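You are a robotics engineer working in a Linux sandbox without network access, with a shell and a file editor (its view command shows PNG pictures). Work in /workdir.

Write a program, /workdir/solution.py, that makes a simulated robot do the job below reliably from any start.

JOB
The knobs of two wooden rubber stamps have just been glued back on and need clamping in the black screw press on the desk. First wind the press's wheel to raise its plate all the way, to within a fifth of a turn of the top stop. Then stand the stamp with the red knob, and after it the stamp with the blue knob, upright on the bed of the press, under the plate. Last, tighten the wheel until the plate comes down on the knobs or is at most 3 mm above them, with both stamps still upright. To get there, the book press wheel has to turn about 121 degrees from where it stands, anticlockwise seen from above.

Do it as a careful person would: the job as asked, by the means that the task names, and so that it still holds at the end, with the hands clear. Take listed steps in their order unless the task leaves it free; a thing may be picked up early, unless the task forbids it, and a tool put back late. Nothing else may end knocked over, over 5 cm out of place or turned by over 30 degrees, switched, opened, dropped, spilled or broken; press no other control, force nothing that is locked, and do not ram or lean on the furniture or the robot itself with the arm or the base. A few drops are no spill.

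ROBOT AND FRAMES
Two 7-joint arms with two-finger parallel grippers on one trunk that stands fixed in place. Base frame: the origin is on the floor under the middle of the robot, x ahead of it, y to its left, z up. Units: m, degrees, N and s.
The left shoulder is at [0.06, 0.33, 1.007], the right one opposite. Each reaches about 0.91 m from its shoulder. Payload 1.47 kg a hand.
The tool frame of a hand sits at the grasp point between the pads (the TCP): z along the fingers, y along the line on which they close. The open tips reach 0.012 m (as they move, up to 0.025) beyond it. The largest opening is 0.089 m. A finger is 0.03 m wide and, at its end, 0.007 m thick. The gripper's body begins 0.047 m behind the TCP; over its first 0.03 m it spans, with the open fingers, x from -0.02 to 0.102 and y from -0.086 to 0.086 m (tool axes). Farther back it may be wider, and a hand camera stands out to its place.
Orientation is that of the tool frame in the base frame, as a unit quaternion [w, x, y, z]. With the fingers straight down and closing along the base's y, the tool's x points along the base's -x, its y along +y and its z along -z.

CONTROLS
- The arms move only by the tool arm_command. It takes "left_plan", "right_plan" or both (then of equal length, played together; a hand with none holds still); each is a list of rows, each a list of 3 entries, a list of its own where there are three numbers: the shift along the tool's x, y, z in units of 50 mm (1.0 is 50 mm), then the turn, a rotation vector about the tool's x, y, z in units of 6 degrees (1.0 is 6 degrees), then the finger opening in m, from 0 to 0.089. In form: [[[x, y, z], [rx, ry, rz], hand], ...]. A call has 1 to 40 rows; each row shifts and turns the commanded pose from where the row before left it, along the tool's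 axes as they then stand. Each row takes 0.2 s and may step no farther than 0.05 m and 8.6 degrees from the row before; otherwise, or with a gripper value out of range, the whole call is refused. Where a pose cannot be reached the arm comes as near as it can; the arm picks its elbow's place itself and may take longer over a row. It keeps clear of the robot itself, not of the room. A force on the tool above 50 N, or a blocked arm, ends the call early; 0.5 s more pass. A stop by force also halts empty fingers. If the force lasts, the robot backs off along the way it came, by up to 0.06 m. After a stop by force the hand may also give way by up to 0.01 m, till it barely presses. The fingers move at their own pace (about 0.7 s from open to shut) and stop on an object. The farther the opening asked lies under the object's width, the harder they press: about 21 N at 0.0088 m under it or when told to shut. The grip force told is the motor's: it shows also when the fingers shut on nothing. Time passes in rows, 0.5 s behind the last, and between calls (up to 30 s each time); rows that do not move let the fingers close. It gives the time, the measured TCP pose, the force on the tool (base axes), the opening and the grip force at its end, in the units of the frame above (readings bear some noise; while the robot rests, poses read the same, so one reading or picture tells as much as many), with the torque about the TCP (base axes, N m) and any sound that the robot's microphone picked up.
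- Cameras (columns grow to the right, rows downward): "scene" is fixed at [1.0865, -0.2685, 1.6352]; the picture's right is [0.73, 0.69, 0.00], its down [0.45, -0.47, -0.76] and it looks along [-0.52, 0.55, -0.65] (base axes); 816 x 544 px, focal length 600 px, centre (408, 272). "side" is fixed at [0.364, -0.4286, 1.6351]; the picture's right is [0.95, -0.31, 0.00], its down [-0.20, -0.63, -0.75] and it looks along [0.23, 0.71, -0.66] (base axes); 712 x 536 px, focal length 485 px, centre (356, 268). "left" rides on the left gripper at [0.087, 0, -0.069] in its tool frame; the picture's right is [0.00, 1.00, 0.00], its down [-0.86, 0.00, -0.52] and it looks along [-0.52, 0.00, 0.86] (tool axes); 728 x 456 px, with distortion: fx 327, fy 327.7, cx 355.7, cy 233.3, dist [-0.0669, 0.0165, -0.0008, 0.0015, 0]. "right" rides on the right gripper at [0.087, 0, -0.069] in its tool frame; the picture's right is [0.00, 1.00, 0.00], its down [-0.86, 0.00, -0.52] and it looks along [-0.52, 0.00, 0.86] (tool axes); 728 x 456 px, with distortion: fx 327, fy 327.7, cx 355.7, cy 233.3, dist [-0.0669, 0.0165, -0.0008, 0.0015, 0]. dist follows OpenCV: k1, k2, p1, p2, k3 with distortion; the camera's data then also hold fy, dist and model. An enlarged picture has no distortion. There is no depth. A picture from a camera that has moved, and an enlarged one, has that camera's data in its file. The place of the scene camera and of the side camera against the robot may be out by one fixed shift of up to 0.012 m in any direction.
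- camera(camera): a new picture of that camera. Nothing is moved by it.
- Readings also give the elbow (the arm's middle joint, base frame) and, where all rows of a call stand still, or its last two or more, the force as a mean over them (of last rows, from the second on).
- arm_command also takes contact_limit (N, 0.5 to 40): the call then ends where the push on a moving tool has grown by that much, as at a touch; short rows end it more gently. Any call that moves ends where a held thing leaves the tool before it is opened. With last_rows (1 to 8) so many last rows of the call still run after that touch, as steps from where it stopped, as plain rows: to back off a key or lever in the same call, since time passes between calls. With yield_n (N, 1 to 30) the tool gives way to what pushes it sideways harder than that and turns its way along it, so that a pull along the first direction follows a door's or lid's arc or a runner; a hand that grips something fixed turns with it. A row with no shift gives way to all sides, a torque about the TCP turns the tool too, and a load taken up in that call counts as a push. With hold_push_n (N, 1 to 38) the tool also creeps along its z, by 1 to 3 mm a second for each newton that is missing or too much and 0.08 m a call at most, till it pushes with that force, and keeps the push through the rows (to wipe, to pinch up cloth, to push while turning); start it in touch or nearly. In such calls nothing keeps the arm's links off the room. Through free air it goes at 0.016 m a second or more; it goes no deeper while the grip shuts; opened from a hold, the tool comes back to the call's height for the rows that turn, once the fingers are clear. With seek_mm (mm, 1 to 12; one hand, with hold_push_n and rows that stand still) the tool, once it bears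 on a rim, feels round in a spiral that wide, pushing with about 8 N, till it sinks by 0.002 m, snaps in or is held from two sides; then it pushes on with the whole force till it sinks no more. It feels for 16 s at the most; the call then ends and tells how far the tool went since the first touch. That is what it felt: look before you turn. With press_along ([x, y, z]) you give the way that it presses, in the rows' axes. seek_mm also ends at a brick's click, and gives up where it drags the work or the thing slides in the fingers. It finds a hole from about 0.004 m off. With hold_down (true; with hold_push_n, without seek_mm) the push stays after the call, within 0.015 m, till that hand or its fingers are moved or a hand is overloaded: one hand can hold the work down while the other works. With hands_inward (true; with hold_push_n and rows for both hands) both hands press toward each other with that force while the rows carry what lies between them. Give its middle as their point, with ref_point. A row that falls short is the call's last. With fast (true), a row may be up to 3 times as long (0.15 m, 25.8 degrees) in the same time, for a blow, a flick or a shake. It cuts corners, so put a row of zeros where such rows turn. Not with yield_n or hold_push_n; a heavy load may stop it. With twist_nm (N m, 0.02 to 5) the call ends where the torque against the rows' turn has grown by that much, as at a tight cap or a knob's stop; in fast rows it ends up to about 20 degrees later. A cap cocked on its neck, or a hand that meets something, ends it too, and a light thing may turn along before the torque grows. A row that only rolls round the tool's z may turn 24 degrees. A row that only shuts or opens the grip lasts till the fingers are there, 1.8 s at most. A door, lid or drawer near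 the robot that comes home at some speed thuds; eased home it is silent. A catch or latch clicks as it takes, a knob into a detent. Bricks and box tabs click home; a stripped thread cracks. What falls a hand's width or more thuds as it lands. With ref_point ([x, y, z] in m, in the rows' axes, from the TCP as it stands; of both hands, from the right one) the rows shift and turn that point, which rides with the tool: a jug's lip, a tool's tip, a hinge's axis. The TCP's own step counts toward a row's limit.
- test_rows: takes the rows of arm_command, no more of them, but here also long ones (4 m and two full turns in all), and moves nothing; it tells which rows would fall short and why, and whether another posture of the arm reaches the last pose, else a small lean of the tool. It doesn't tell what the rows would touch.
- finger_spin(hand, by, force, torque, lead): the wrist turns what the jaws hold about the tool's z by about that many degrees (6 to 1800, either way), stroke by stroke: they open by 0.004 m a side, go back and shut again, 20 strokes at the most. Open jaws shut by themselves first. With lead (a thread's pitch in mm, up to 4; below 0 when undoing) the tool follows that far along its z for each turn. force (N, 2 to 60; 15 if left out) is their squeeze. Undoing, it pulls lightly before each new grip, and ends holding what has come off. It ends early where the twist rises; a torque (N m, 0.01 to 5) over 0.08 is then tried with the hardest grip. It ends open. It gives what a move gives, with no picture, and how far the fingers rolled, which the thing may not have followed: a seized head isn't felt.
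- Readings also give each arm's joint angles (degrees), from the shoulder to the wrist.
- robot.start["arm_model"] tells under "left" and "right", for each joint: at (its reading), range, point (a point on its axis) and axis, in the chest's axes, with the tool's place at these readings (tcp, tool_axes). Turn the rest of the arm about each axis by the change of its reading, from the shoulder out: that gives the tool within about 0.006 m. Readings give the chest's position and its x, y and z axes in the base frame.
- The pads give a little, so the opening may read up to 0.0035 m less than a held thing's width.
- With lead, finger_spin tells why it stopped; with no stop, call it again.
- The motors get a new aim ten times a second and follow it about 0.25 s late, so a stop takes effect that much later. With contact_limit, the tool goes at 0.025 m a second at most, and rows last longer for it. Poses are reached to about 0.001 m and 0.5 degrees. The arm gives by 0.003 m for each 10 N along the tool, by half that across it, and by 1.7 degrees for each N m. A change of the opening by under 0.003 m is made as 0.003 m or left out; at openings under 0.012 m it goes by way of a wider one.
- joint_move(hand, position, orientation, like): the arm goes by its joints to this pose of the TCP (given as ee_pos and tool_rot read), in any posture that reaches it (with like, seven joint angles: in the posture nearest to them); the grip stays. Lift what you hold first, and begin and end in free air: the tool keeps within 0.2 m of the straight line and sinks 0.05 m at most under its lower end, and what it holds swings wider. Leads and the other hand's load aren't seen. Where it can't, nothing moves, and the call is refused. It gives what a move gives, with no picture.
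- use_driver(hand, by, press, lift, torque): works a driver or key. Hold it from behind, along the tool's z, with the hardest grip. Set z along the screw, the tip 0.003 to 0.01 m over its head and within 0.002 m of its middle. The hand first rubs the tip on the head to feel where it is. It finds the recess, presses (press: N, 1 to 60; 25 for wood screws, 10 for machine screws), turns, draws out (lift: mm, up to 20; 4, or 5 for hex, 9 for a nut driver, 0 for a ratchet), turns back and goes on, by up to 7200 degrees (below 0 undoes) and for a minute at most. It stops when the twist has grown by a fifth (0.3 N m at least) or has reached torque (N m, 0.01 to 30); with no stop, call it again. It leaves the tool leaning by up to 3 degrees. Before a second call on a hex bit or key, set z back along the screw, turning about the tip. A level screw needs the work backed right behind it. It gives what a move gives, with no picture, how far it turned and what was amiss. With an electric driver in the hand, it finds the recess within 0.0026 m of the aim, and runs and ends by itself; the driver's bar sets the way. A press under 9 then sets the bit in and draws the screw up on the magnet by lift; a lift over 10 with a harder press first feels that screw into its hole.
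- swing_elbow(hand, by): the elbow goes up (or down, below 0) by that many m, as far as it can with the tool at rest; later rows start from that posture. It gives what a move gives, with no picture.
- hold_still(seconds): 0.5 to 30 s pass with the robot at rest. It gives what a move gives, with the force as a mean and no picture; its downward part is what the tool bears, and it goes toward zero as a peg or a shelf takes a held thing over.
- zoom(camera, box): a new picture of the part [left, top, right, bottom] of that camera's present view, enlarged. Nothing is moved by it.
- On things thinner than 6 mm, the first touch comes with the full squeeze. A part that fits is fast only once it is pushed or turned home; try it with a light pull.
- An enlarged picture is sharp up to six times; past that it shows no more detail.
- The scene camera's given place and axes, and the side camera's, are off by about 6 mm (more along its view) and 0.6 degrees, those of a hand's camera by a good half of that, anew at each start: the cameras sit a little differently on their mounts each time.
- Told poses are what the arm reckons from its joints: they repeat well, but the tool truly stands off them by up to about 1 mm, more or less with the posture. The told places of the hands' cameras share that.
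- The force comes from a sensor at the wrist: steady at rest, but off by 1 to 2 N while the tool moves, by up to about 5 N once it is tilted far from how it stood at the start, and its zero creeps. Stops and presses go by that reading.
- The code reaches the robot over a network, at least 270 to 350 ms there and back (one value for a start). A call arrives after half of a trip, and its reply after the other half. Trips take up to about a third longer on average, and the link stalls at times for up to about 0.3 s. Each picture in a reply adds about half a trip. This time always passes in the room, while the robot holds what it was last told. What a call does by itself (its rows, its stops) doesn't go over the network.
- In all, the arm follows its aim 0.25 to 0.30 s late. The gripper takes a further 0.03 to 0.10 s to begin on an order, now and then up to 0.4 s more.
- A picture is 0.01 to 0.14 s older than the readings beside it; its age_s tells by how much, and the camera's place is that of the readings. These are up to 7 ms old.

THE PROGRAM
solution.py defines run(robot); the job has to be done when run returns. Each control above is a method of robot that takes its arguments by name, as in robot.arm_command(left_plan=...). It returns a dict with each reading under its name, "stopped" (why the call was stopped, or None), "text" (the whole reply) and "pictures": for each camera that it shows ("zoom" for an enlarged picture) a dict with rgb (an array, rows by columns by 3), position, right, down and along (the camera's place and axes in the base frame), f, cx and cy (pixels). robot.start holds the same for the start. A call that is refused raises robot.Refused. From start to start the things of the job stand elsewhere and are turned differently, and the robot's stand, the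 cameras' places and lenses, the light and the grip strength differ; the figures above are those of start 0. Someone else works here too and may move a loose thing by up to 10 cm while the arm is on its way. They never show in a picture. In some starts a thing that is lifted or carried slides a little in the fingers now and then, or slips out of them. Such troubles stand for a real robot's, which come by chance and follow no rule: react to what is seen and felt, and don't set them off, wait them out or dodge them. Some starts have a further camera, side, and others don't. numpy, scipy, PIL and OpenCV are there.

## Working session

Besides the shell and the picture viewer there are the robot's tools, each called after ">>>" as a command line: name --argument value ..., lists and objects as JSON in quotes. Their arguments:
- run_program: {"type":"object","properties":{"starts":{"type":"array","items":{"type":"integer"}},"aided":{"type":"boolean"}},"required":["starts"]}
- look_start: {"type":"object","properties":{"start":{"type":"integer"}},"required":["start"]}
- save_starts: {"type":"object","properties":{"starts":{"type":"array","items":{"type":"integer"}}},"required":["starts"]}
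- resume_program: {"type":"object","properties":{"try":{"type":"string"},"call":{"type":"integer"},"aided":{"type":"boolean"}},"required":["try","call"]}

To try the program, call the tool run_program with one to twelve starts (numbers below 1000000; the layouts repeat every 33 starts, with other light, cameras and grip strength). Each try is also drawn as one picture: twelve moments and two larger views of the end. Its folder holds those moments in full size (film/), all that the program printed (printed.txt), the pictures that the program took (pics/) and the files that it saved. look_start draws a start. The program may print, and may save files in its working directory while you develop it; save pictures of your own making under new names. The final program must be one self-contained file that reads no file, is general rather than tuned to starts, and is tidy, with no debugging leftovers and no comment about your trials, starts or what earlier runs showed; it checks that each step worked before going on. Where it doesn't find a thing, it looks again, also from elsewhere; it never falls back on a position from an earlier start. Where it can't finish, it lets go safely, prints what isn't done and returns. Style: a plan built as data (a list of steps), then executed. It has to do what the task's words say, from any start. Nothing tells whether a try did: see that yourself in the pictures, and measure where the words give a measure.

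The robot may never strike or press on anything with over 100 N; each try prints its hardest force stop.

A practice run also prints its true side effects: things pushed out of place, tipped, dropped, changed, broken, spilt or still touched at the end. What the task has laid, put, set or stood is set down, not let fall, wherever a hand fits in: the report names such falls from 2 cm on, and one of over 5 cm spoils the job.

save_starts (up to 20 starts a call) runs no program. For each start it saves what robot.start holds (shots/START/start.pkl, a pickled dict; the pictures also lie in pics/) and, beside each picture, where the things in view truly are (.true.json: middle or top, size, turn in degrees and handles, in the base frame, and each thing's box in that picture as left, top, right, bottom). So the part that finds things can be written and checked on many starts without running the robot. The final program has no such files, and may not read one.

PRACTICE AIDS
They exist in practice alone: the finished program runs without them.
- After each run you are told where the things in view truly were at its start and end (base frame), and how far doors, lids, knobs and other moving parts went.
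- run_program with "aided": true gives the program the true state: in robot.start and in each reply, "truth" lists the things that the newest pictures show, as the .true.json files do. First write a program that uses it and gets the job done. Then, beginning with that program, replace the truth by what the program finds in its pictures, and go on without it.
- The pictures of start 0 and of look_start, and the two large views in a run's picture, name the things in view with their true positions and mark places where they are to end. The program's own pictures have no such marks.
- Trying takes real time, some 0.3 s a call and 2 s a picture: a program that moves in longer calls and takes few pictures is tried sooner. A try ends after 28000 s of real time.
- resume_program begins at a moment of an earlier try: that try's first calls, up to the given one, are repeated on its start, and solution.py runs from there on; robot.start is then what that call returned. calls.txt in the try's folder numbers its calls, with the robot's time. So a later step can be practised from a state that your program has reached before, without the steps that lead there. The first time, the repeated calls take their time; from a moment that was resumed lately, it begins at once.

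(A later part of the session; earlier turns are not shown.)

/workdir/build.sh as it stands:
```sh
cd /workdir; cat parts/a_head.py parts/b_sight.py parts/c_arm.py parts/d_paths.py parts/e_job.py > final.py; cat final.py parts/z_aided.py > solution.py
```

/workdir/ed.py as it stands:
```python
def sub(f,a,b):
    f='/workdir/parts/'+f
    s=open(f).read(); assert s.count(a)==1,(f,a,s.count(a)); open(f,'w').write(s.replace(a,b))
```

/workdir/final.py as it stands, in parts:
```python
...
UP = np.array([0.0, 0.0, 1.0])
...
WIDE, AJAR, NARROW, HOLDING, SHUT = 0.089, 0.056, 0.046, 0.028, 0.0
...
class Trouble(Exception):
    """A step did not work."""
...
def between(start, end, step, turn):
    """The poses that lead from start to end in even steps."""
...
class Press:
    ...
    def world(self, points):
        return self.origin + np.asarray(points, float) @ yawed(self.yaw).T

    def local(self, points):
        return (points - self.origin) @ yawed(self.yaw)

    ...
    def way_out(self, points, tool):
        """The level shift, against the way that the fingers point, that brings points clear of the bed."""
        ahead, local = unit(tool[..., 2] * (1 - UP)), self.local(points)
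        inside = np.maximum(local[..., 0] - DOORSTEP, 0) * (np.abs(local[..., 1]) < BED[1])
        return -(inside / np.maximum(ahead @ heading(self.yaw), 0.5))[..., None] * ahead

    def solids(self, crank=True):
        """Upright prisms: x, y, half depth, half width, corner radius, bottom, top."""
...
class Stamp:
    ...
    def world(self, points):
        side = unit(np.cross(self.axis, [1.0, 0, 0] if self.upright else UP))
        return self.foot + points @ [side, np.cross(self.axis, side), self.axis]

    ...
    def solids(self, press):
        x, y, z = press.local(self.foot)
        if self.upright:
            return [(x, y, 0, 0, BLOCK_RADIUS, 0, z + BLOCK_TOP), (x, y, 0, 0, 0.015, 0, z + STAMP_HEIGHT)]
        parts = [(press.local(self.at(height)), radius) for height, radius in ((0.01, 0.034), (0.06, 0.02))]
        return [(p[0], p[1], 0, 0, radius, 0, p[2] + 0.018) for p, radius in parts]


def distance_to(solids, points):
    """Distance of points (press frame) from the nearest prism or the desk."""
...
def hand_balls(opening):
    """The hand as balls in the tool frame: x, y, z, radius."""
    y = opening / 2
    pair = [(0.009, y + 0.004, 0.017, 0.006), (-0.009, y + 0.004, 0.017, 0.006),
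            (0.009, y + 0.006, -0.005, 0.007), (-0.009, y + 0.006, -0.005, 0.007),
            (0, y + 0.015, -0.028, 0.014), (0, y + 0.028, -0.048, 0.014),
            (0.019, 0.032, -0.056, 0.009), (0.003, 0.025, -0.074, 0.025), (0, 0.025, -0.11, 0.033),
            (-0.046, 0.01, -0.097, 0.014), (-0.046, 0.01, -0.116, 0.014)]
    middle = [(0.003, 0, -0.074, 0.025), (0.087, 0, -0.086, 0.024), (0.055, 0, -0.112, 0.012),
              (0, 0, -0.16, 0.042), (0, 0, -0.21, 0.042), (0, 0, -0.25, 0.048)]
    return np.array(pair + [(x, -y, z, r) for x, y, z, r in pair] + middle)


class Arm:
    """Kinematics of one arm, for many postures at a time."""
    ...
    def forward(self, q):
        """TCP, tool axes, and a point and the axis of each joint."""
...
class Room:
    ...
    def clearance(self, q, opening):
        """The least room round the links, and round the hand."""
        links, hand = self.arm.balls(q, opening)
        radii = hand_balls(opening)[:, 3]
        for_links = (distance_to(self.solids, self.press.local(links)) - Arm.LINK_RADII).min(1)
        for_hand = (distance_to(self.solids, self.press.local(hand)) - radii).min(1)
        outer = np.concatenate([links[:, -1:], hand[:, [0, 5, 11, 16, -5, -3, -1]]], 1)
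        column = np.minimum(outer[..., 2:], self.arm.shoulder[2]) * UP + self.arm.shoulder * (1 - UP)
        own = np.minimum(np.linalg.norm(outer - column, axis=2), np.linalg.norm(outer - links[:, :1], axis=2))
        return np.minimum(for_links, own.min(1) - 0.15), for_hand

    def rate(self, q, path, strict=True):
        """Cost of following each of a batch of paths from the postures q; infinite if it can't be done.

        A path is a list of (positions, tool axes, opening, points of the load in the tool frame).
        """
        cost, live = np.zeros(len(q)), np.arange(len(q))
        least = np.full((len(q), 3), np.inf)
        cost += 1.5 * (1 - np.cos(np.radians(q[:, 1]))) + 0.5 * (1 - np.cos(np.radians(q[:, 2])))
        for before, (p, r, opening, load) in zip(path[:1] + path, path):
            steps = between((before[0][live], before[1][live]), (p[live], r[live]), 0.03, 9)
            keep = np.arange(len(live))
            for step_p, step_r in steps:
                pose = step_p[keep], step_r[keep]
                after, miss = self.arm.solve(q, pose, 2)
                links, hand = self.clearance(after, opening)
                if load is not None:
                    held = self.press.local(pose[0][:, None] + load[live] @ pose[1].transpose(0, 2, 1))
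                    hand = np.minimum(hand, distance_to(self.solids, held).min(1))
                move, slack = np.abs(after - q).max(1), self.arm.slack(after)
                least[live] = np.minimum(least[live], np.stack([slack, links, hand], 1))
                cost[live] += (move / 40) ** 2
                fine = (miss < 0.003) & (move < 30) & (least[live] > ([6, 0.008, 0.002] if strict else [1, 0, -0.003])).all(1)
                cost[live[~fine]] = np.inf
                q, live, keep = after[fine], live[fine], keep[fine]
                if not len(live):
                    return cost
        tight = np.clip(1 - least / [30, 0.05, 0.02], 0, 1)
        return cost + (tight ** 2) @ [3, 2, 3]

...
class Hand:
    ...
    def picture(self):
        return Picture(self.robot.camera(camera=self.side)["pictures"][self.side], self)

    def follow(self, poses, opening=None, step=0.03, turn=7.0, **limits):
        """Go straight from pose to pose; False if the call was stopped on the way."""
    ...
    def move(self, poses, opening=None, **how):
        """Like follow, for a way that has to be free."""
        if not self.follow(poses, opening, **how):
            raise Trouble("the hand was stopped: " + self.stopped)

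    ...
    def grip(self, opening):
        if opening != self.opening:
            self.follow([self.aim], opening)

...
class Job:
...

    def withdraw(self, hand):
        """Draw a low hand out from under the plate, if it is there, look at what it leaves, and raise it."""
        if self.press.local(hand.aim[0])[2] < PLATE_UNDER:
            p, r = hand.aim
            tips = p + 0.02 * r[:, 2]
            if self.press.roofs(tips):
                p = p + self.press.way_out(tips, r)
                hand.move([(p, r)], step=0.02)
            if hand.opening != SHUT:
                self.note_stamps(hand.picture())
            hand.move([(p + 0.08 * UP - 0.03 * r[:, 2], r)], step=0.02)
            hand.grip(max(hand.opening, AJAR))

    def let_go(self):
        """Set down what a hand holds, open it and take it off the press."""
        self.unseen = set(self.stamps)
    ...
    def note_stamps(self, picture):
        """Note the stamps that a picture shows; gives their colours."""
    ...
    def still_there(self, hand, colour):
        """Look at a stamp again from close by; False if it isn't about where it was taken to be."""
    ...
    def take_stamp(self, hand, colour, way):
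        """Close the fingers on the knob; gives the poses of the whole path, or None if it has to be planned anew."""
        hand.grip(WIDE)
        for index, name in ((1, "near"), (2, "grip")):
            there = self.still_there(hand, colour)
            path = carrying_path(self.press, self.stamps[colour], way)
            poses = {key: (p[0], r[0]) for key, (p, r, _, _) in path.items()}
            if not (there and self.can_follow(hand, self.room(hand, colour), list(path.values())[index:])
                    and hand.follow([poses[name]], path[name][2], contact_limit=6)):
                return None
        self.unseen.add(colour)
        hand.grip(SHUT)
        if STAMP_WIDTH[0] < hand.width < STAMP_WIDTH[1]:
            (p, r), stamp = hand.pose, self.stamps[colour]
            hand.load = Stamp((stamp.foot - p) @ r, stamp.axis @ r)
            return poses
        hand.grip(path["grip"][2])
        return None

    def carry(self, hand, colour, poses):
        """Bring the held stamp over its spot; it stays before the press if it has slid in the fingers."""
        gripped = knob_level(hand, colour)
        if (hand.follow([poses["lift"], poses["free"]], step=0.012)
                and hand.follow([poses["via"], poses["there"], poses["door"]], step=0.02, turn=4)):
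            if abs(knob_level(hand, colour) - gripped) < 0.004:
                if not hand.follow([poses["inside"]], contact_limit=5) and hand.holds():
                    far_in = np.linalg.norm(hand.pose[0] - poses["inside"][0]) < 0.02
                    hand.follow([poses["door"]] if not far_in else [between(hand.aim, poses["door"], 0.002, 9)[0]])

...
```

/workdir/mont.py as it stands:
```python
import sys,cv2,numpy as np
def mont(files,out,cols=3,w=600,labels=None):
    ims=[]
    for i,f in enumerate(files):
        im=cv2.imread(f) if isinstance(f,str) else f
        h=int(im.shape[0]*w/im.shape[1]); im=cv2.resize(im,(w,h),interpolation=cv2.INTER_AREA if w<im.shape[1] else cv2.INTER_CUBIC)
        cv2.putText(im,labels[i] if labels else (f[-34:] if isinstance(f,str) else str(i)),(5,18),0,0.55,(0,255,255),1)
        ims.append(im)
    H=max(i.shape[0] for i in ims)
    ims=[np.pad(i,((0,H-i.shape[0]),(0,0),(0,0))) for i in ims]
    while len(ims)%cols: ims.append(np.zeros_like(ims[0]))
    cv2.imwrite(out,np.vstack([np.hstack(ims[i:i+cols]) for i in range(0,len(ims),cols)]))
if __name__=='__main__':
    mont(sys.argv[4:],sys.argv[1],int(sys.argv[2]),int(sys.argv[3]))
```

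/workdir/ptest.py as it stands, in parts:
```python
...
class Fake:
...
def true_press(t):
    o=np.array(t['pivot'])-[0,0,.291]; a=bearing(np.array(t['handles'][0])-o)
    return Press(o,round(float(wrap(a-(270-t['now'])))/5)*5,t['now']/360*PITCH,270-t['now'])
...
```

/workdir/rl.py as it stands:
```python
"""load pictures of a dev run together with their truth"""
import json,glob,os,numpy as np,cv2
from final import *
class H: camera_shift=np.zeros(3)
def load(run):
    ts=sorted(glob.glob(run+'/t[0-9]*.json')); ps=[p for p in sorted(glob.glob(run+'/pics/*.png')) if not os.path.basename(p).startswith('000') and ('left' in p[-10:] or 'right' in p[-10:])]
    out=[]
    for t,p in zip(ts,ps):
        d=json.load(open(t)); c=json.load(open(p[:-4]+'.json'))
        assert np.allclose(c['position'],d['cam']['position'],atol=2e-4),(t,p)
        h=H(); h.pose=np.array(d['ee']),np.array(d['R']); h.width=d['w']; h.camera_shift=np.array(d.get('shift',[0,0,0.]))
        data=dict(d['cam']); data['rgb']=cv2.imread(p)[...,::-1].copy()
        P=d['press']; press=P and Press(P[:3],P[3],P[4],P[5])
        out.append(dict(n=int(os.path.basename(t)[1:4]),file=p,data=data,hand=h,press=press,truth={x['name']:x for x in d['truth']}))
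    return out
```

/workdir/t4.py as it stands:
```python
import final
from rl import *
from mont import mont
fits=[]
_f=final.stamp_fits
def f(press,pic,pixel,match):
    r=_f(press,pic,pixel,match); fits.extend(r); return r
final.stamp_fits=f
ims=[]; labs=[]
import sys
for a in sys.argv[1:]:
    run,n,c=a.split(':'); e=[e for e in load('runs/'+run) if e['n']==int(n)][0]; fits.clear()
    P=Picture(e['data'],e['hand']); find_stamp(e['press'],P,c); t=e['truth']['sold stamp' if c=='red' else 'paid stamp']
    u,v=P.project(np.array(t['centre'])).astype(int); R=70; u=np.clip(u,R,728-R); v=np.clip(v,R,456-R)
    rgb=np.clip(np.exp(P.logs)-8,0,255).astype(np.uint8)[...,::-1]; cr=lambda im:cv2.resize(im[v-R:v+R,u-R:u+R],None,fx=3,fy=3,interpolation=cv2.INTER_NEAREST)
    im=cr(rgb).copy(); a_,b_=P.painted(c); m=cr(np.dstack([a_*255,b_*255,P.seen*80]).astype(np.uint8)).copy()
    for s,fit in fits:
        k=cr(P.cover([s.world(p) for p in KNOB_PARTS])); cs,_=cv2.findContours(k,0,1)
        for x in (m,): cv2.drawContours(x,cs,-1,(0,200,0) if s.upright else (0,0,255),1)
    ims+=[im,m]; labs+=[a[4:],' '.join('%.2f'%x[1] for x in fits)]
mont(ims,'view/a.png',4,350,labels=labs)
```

```bash
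cd /workdir && sed -n 215,275p runs/024_start1/log.txt | grep -v ROUTE | cut -c1-420
```

```text
  STAMP red (array([-0.253, -0.386,  0.   ]), array([0., 0., 1.])) ('true', [0.538, -0.171, 0.8], 0, 'err [-1.9 -6.5 -0.5]')
  STAMP blue (array([-0.187, -0.132,  0.   ]), array([0., 0., 1.])) ('true', [0.602, 0.08, 0.8], 0, 'err [-0.7 -3.9 -0.5]')
  WAY   0.0s ({'tcp': [0.539, 0.072, 0.894]}, array([ 46.,   8., -15., 131., -79.,  22., 107.]))
#140 252 joint l [0.5385 0.0716 0.8937] F [ 1.1  2.2 -0.8] w 0.0888 [ 48   8 -17 131 -79  22 107]  dq 2  
#141 picture left
  STAMP red None ('true', [0.538, -0.171, 0.8], 0, '')
  STAMP blue (array([-0.187, -0.132,  0.   ]), array([0., 0., 1.])) ('true', [0.602, 0.08, 0.8], 0, 'err [-0.6 -3.5 -0.5]')
RESULT ([0.602, 0.08, 0.8], 0)
TRIAL blue {'topple': True, 'a': np.float64(60.86722463605422), 'kind': 'near', 'free': False}
  WAY   0.0s ({'tcp': [0.526, 0.079, 0.906]}, array([ 45.,   3., -17., 135., -69.,  17.,  89.]))
#142 254 joint l [0.5257 0.0792 0.9052] F [ 1.1  2.  -0.6] w 0.0888 [ 45   3 -17 135 -70  17  90]  dq 1  
#143 picture left
  STAMP red None ('true', [0.538, -0.171, 0.8], 0, '')
  STAMP blue (array([-0.187, -0.132,  0.   ]), array([0., 0., 1.])) ('true', [0.602, 0.08, 0.8], 0, 'err [-0.8 -3.7 -0.5]')
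  WAY topple_ways  3.3s None
  WAY topple_ways  3.5s ({'grasp': [0.674, 0.0, -0.739], 'hold': [0.0, 0.0, 0.008], 'azimuth': -8.865, 'slant': [0.457, 0.612], 'end': [0.096, 0.995, 0.0], 'spot': [-0.153, 0.106, 0.035], 'height': 0.06, 'via': [-0.239, 0.055, 0.0]}, array([ 42.,   7., -20., 129., -72.,   8.,  83.]))
#144 262 joint l [0.5692 0.0817 0.9217] F [ 0.8  2.3 -0.9] w 0.0888 [ 41   7 -19 130 -71   8  82]  dq 1  
#145 picture left
  STAMP red None ('true', [0.538, -0.171, 0.8], 0, '')
  STAMP blue (array([-0.189, -0.132,  0.   ]), array([0., 0., 1.])) ('true', [0.602, 0.08, 0.8], 0, 'err [-2.1 -3.5 -0.5]')
#146 267 arm_c l [0.5941 0.0772 0.8622] F [ 1.1  2.1 -0.7] w 0.0561 [ 42  20 -22 120 -93   3 107]   
#147 picture left
  STAMP red None ('true', [0.538, -0.171, 0.8], 0, '')
  STAMP blue (array([-0.19 , -0.131,  0.   ]), array([0., 0., 1.])) ('true', [0.602, 0.08, 0.8], 0, 'err [-3.1 -3.1 -0.5]')
#148 271 arm_c l [0.593  0.0778 0.8169] F [ 1.3  2.  -0.6] w 0.0561 [  37   26  -16  116 -115    4  130]   
#149 272 arm_c l [0.5933 0.0779 0.817 ] F [ 1.5  2.4 -0.3] w 0.0273 [  37   26  -16  116 -115    4  130]   
#150 picture left
  HELD 0.0723 (3, array([-5.2, -1.2, 16.9]))
#151 275 arm_c l [0.5932 0.0781 0.8776] F [ 1.3  2.3 -1.1] w 0.0273 [ 43  18 -24 122 -85   3  99]   
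#152 282 arm_c l [0.6068 0.3354 0.8514] F [-5.8  3.5  0.3] w 0.0273 [-22  31   9 100  37  67  36]  stopped in row 30 (left hand): the force on the tool passed its limit at 68 N (the readings are from after the 
#153 283 arm_c l [0.6069 0.3357 0.8486] F [-4.6  1.6  0.2] w 0.0273 [-22  31   9 100  37  66  35]  stopped in row 3 (left hand): the force on the tool changed by as much as was asked; the commanded pose now li 
#154 289 arm_c l [0.597  0.3329 0.8402] F [-25.3   0.4  -4.5] w 0.0519 [-22  30   9 103  37  65  34]   
#155 picture left
  STAMP red (array([-0.253, -0.418,  0.   ]), array([0., 0., 1.])) ('true', [0.538, -0.171, 0.8], 0, 'err [ -2.  -39.2  -0.5]')
  STAMP blue (array([-0.211,  0.082,  0.   ]), array([0., 0., 1.])) ('true', [0.579, 0.302, 0.8], 0, 'err [ -2.  -11.8  -0.5]')
#156 292 arm_c l [0.6089 0.3524 0.9517] F [0.1 0.1 0.5] w 0.0555 [-23  25   8  92  34  79  42]   
  WAY   0.0s ({'tcp': [0.501, 0.289, 0.914]}, array([-14., -16.,  22., 158.,   7.,   3.,   4.]))
#157 293 joint l [0.5985 0.3342 0.9458] F [0.1 0.3 0.7] w 0.0555 [-19  14   9 106  29  63  32]  dq 4  
#158 295 joint l [0.5827 0.3165 0.9461] F [0.6 0.6 0.3] w 0.0555 [-15   4  11 121  23  46  23]  dq 7  
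#159 296 joint l [0.5616 0.2993 0.9511] F [ 0.7  1.4 -0.2] w 0.0555 [-21  -6  23 135  16  29  15]  dq 1  
#160 298 joint l [0.5332 0.2823 0.9598] F [ 1.   2.1 -0.3] w 0.0555 [-19 -17  26 149   8  12   6]  dq 2  
#161 300 joint l [0.5014 0.2886 0.9144] F [ 1.1  1.9 -0.6] w 0.0555 [-16 -16  24 158   9   4   2]  dq 2  
#162 301 arm_c l [0.5014 0.2886 0.9144] F [ 0.8  2.  -0.6] w 0.0888 [-16 -16  24 158   9   4   2]   
#163 picture left
  STAMP red None ('true', [0.538, -0.171, 0.8], 0, '')
  STAMP blue (array([-0.211,  0.09 ,  0.   ]), array([0., 0., 1.])) ('true', [0.579, 0.302, 0.8], 0, 'err [-2.2 -3.5 -0.5]')
RESULT ([0.579, 0.302, 0.8], 0)
TRIAL blue {'topple': True, 'a': 27.717176047131446, 'kind': 'lean', 'free': False}
  WAY   0.0s ({'tcp': [0.504, 0.292, 0.906]}, array([ -2.,  -6.,  23., 161.,  44., -25., -20.]))
#164 304 joint l [0.5114 0.2754 0.9137] F [ 1.2  2.4 -0.5] w 0.0888 [-12 -12  24 160  13 -11   2]  dq 14 MISS [ -9. -11.  24. 160.  26. -11.  -9.]  
#165 305 joint l [0.5037 0.2913 0.9069] F [ 0.9  2.5 -0.7] w 0.0888 [ -3  -6  25 161  45 -25 -21]  dq 1  
#166 picture left
  STAMP red None ('true', [0.538, -0.171, 0.8], 0, '')
  STAMP blue (array([-0.21,  0.09,  0.  ]), array([0., 0., 1.])) ('true', [0.579, 0.302, 0.8], 0, 'err [-1.2 -3.8 -0.5]')
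  WAY topple_ways  3.5s None
  WAY topple_ways  3.6s None
```

```bash
cd /workdir && sed -i 's/^def f(press,pic,pixel,match):/def f(press,pic,pixel,match):/' t4.py && python3 t4.py 024_start20:211:blue 024_start20:221:blue 024_start20:223:blue 024_start20:242:blue 024_start20:251:blue 024_start20:262:blue
```

```text
(no output)
```

View /workdir/view/a.png

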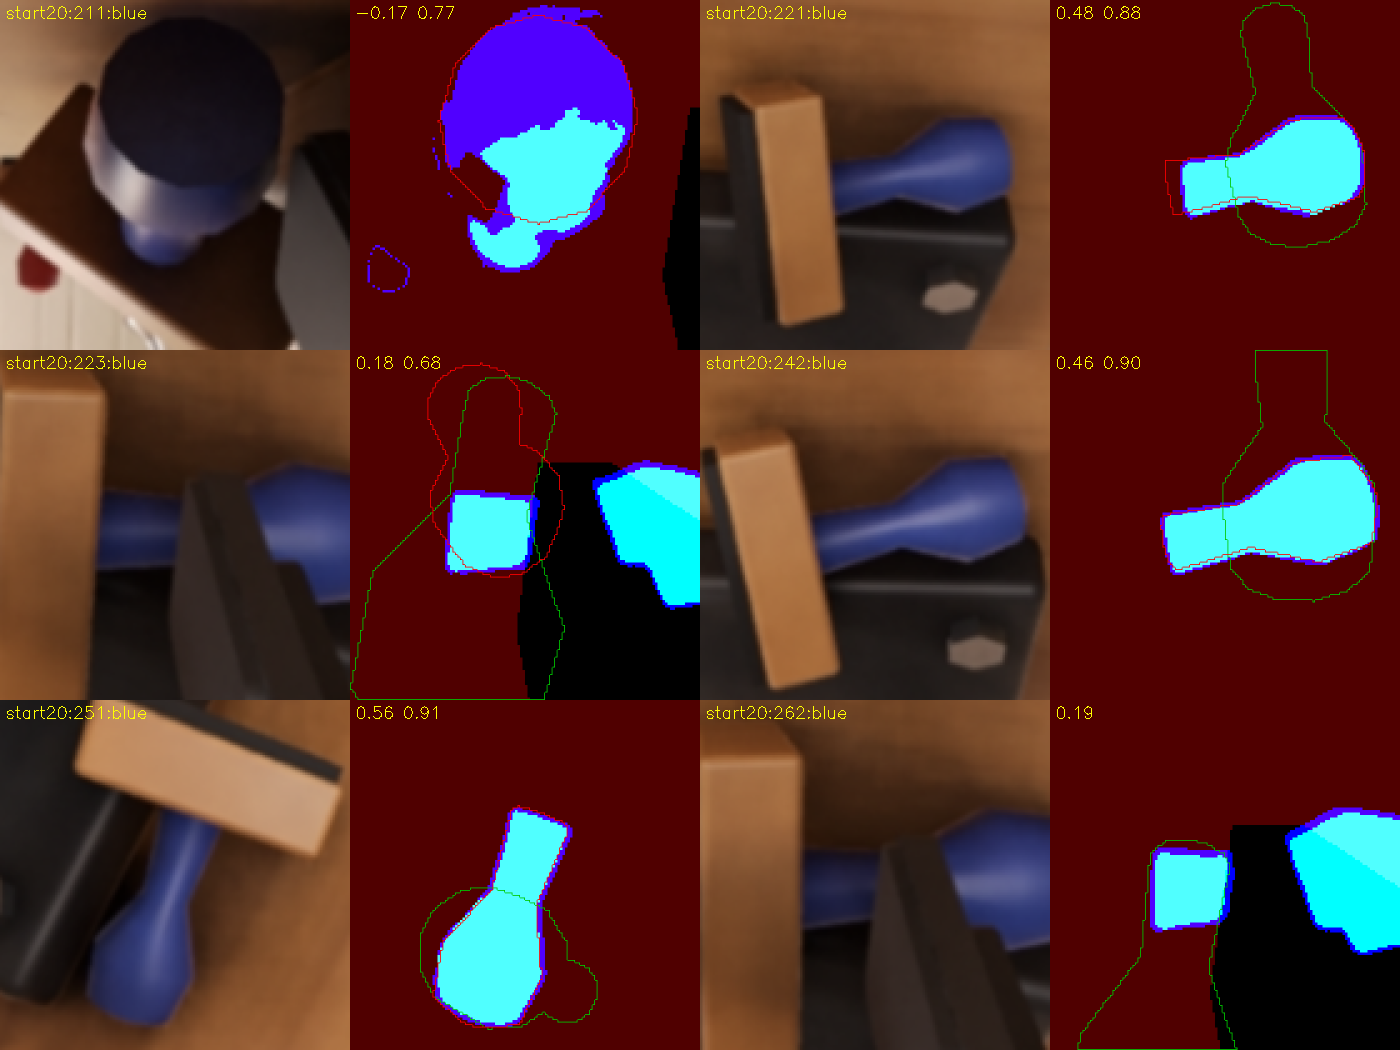

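```bash
cd /workdir && grep -n -A1 "^15[0-5]" runs/024_start1/calls.txt | cut -c1-400 | head -20; python3 - <<'E'
from ptest import *
r=Fake(1); A=Arm(r.start,'left'); P=true_press(r.th['book press wheel']); P.drop=0; P.crank=270.
for q,tcp,w in (([-22,31,9,100,37,67,36],[0.6068,0.3354,0.8514],.0273),([-22,31,9,100,37,66,35],[0.6069,0.3357,0.8486],.0273),([-22,30,9,103,37,65,34],[0.597,0.3329,0.8402],.0519)):
    q=np.array([q],float); p,R,_,_=A.forward(q); R=R[0]; print(p,tcp); print(R.round(2))
    B=hand_balls(w); pts=P.local(tcp+B[:,:3]@R.T); d=distance_to(P.solids(),pts)-B[:,3]
    for i in np.argsort(d)[:4]: print('  ',B[i],pts[i].round(3),d[i].round(4))
    # plate's front edge in the tool frame
    for z in (.126,.14):
        E=P.world(np.stack([np.full(8,-.12),np.linspace(0,.14,8),np.full(8,z)],1)); print('  edge z',z,((E-tcp)@R).round(3).tolist())
E
```

```text
150:150 272.6 s camera
151:151 274.9 s arm_command
152:152 281.7 s arm_command
153:153 283.2 s arm_command
154:154 289.1 s arm_command
155:155 289.4 s camera
156-156 291.9 s arm_command
[[0.6044 0.3327 0.8497]] [0.6068, 0.3354, 0.8514]
[[ 0.33  0.94 -0.02]
 [ 0.72 -0.27 -0.64]
 [-0.61  0.2  -0.76]]
   [ 0.      0.0416 -0.048   0.014 ] [-0.143  0.145  0.136] 0.0093
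   [ 0.      0.0287 -0.028   0.014 ] [-0.155  0.136  0.118] 0.0223
   [ 0.003  0.025 -0.074  0.025] [-0.157  0.168  0.151] 0.0228
   [ 0.019  0.032 -0.056  0.009] [-0.145  0.166  0.129] 0.0276
  edge z 0.126 [[-0.09, 0.1, 0.053], [-0.076, 0.095, 0.04], [-0.061, 0.089, 0.027], [-0.047, 0.084, 0.014], [-0.033, 0.079, 0.001], [-0.018, 0.073, -0.012], [-0.004, 0.068, -0.025], [0.01, 0.062, -0.037]]
  edge z 0.14 [[-0.099, 0.103, 0.042], [-0.084, 0.098, 0.029], [-0.07, 0.092, 0.016], [-0.056, 0.087, 0.003], [-0.041, 0.081, -0.01], [-0.027, 0.076, -0.022], [-0.013, 0.071, -0.035], [0.002, 0.065, -0.048]]
[[0.6079 0.3354 0.8491]] [0.6069, 0.3357, 0.8486]
[[ 0.35  0.94 -0.01]
 [ 0.72 -0.28 -0.64]
 [-0.6   0.21 -0.77]]
   [ 0.      0.0416 -0.048   0.014 ] [-0.144  0.145  0.135] 0.01
   [ 0.003  0.025 -0.074  0.025] [-0.158  0.168  0.149] 0.023
   [ 0.      0.0287 -0.028   0.014 ] [-0.156  0.136  0.116] 0.0232
   [ 0.019  0.032 -0.056  0.009] [-0.146  0.166  0.127] 0.0278
  edge z 0.126 [[-0.091, 0.102, 0.05], [-0.077, 0.096, 0.038], [-0.062, 0.091, 0.025], [-0.048, 0.085, 0.012], [-0.033, 0.08, -0.0], [-0.019, 0.074, -0.013], [-0.004, 0.069, -0.026], [0.01, 0.063, -0.039]]
  edge z 0.14 [[-0.099, 0.105, 0.04], [-0.085, 0.099, 0.027], [-0.071, 0.094, 0.014], [-0.056, 0.088, 0.001], [-0.042, 0.083, -0.011], [-0.027, 0.077, -0.024], [-0.013, 0.072, -0.037], [0.002, 0.066, -0.049]]
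[[0.5942 0.3327 0.8399]] [0.597, 0.3329, 0.8402]
[[ 0.35  0.94 -0.03]
 [ 0.72 -0.28 -0.63]
 [-0.6   0.2  -0.77]]
   [ 0.      0.0539 -0.048   0.014 ] [-0.141  0.138  0.128] 0.0072
   [ 0.     0.041 -0.028  0.014] [-0.154  0.129  0.11 ] 0.0234
   [ 0.003  0.025 -0.074  0.025] [-0.167  0.165  0.141] 0.0278
   [ 0.019  0.032 -0.056  0.009] [-0.155  0.163  0.119] 0.0335
  edge z 0.126 [[-0.091, 0.113, 0.041], [-0.076, 0.107, 0.028], [-0.062, 0.101, 0.015], [-0.047, 0.096, 0.003], [-0.033, 0.09, -0.01], [-0.019, 0.084, -0.023], [-0.004, 0.078, -0.035], [0.01, 0.073, -0.048]]
  edge z 0.14 [[-0.099, 0.115, 0.03], [-0.085, 0.11, 0.017], [-0.07, 0.104, 0.004], [-0.056, 0.098, -0.008], [-0.041, 0.093, -0.021], [-0.027, 0.087, -0.034], [-0.013, 0.081, -0.046], [0.002, 0.076, -0.059]]
```

```bash
cd /workdir && ls runs/024_start1/film runs/024_start1/pics | head -70; ls view
```

```text
runs/024_start1/film:
00_0s.png
01_22s.png
02_49s.png
03_75s.png
04_103s.png
05_133s.png
06_182s.png
07_230s.png
08_298s.png
09_395s.png
10_498s.png
11_595s.png

runs/024_start1/pics:
000_left.json
000_left.png
000_right.json
000_right.png
000_scene.json
000_scene.png
000_side.json
000_side.png
018_left.json
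018_left.png
026_left.json
026_left.png
030_left.json
030_left.png
043_left.json
043_left.png
052_left.json
052_left.png
059_left.json
059_left.png
065_left.json
065_left.png
072_left.json
072_left.png
078_left.json
078_left.png
086_left.json
086_left.png
090_left.json
090_left.png
093_left.json
093_left.png
096_left.json
096_left.png
102_left.json
102_left.png
106_left.json
106_left.png
121_left.json
121_left.png
124_left.json
124_left.png
127_left.json
127_left.png
131_left.json
131_left.png
135_left.json
135_left.png
142_left.json
142_left.png
144_left.json
144_left.png
148_left.json
148_left.png
151_left.json
a.png
b.png
c.png
final_old.py
l.png
m20.png
new.txt
new2.txt
o.png
old.txt
t.png
```

```bash
cd /workdir && python3 - <<'E'
from ed import sub
sub('c_arm.py','''            (0, y + 0.015, -0.028, 0.014), (0, y + 0.028, -0.048, 0.014),
''','''            (0, 0.85 * y + 0.022, -0.028, 0.014), (0, 0.7 * y + 0.041, -0.049, 0.014),
            (0, 0.2 * y + 0.045, -0.068, 0.013),
''')
sub('c_arm.py','hand[:, [0, 5, 11, 16, -5, -3, -1]]','hand[:, [0, 5, 12, 17, -5, -3, -1]]')
sub('c_arm.py','''                cost[live] += (move / 40) ** 2
''','''                cost[live] += (move / 40) ** 2 + 0.5 * np.clip(1 - hand / 0.015, 0, 1) ** 2
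''')
sub('e_job.py','''    def withdraw(self, hand):
''','''    def glide(self, hand, poses, step=0.02):
        """Follow poses, slowly and ready to stop if the hand comes close to the press; False if it was stopped."""
        balls = hand_balls(max(hand.opening, HOLDING))
        course = [pose for leg in zip([hand.aim, *poses], poses) for pose in between(*leg, 0.01, 4)]
        middles = self.press.local(np.array([p + balls[:, :3] @ r.T for p, r in course]))
        close = (distance_to(self.press.solids(), middles) - balls[:, 3]).min() < 0.012
        return hand.follow(poses, step=step, turn=4, **({"contact_limit": 10} if close else {}))

    def withdraw(self, hand):
''')
sub('e_job.py','''                p = p + self.press.way_out(tips, r)
                hand.move([(p, r)], step=0.02)
            if hand.opening != SHUT:
                self.note_stamps(hand.picture())
            hand.move([(p + 0.08 * UP - 0.03 * r[:, 2], r)], step=0.02)
            hand.grip(max(hand.opening, AJAR))
''','''                p = p + self.press.way_out(tips, r)
                self.glide(hand, [(p, r)])
            if hand.opening > NARROW:
                self.note_stamps(hand.picture())
            for back in (0.0, 0.05, 0.1):
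                if self.glide(hand, [(p - back * r[:, 2], r), (p + 0.08 * UP - (back + 0.03) * r[:, 2], r)]):
                    return hand.grip(max(hand.opening, AJAR))
            raise Trouble("the hand doesn't come free")
''')
sub('e_job.py','''        if (hand.follow([poses["lift"], poses["free"]], step=0.012)
                and hand.follow([poses["via"], poses["there"], poses["door"]], step=0.02, turn=4)):
''','''        if (self.glide(hand, [poses["lift"], poses["free"]], step=0.012)
                and self.glide(hand, [poses["via"], poses["there"], poses["door"]])):
''')
sub('e_job.py','''        for index, name in ((1, "near"), (2, "grip")):
            there = self.still_there(hand, colour)
''','''        by_block = abs(way["hold"][0, 1]) > 0.01       # then a finger hides the knob from close by
        for index, name in ((1, "near"), (2, "grip")):
            there = (by_block and name == "grip") or self.still_there(hand, colour)
''')
E
sh build.sh; grep -n "def carry" -A12 final.py | tail -14
export OMP_NUM_THREADS=1; timeout 560 python3 mc.py moved 21 70 > mc1.txt & timeout 560 python3 mc.py leaning 22 50 > mc2.txt; wait; cat mc1.txt mc2.txt | wc -l; cat mc1.txt mc2.txt | grep -E "FAIL|turn.*turn|far|free"; awk '{for(i=1;i<=NF;i++) if($i ~ /^(\[0\.0[0-9]+\]|stage|other)/) {sub(/\(.*/,"",$i); c[$i]++}} END{for(k in c) print k,c[k]}' mc1.txt
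```

```text
--
1275:    def carry(self, hand, colour, poses):
1276-        """Bring the held stamp over its spot; it stays before the press if it has slid in the fingers."""
1277-        gripped = knob_level(hand, colour)
1278-        if (self.glide(hand, [poses["lift"], poses["free"]], step=0.012)
1279-                and self.glide(hand, [poses["via"], poses["there"], poses["door"]])):
1280-            if abs(knob_level(hand, colour) - gripped) < 0.004:
1281-                if not hand.follow([poses["inside"]], contact_limit=5) and hand.holds():
1282-                    far_in = np.linalg.norm(hand.pose[0] - poses["inside"][0]) < 0.02
1283-                    hand.follow([poses["door"]] if not far_in else [between(hand.aim, poses["door"], 0.002, 9)[0]])
1284-
1285-    def set_down(self, hand):
1286-        """Lower a held stamp until it touches, and let it go; gives where it should be."""
1287-        (p, r), load = hand.pose, hand.load
120
 9 blue [-0.147 -0.146] dir 297 z 0.03 other [0.067 0.201] free(4) right 5s
16 blue [-0.123  0.011] dir 346 z 0.44 other [0.043 0.044] FAIL 11s
other 70
[0.036] 16
[0.01] 48
stage 20
```

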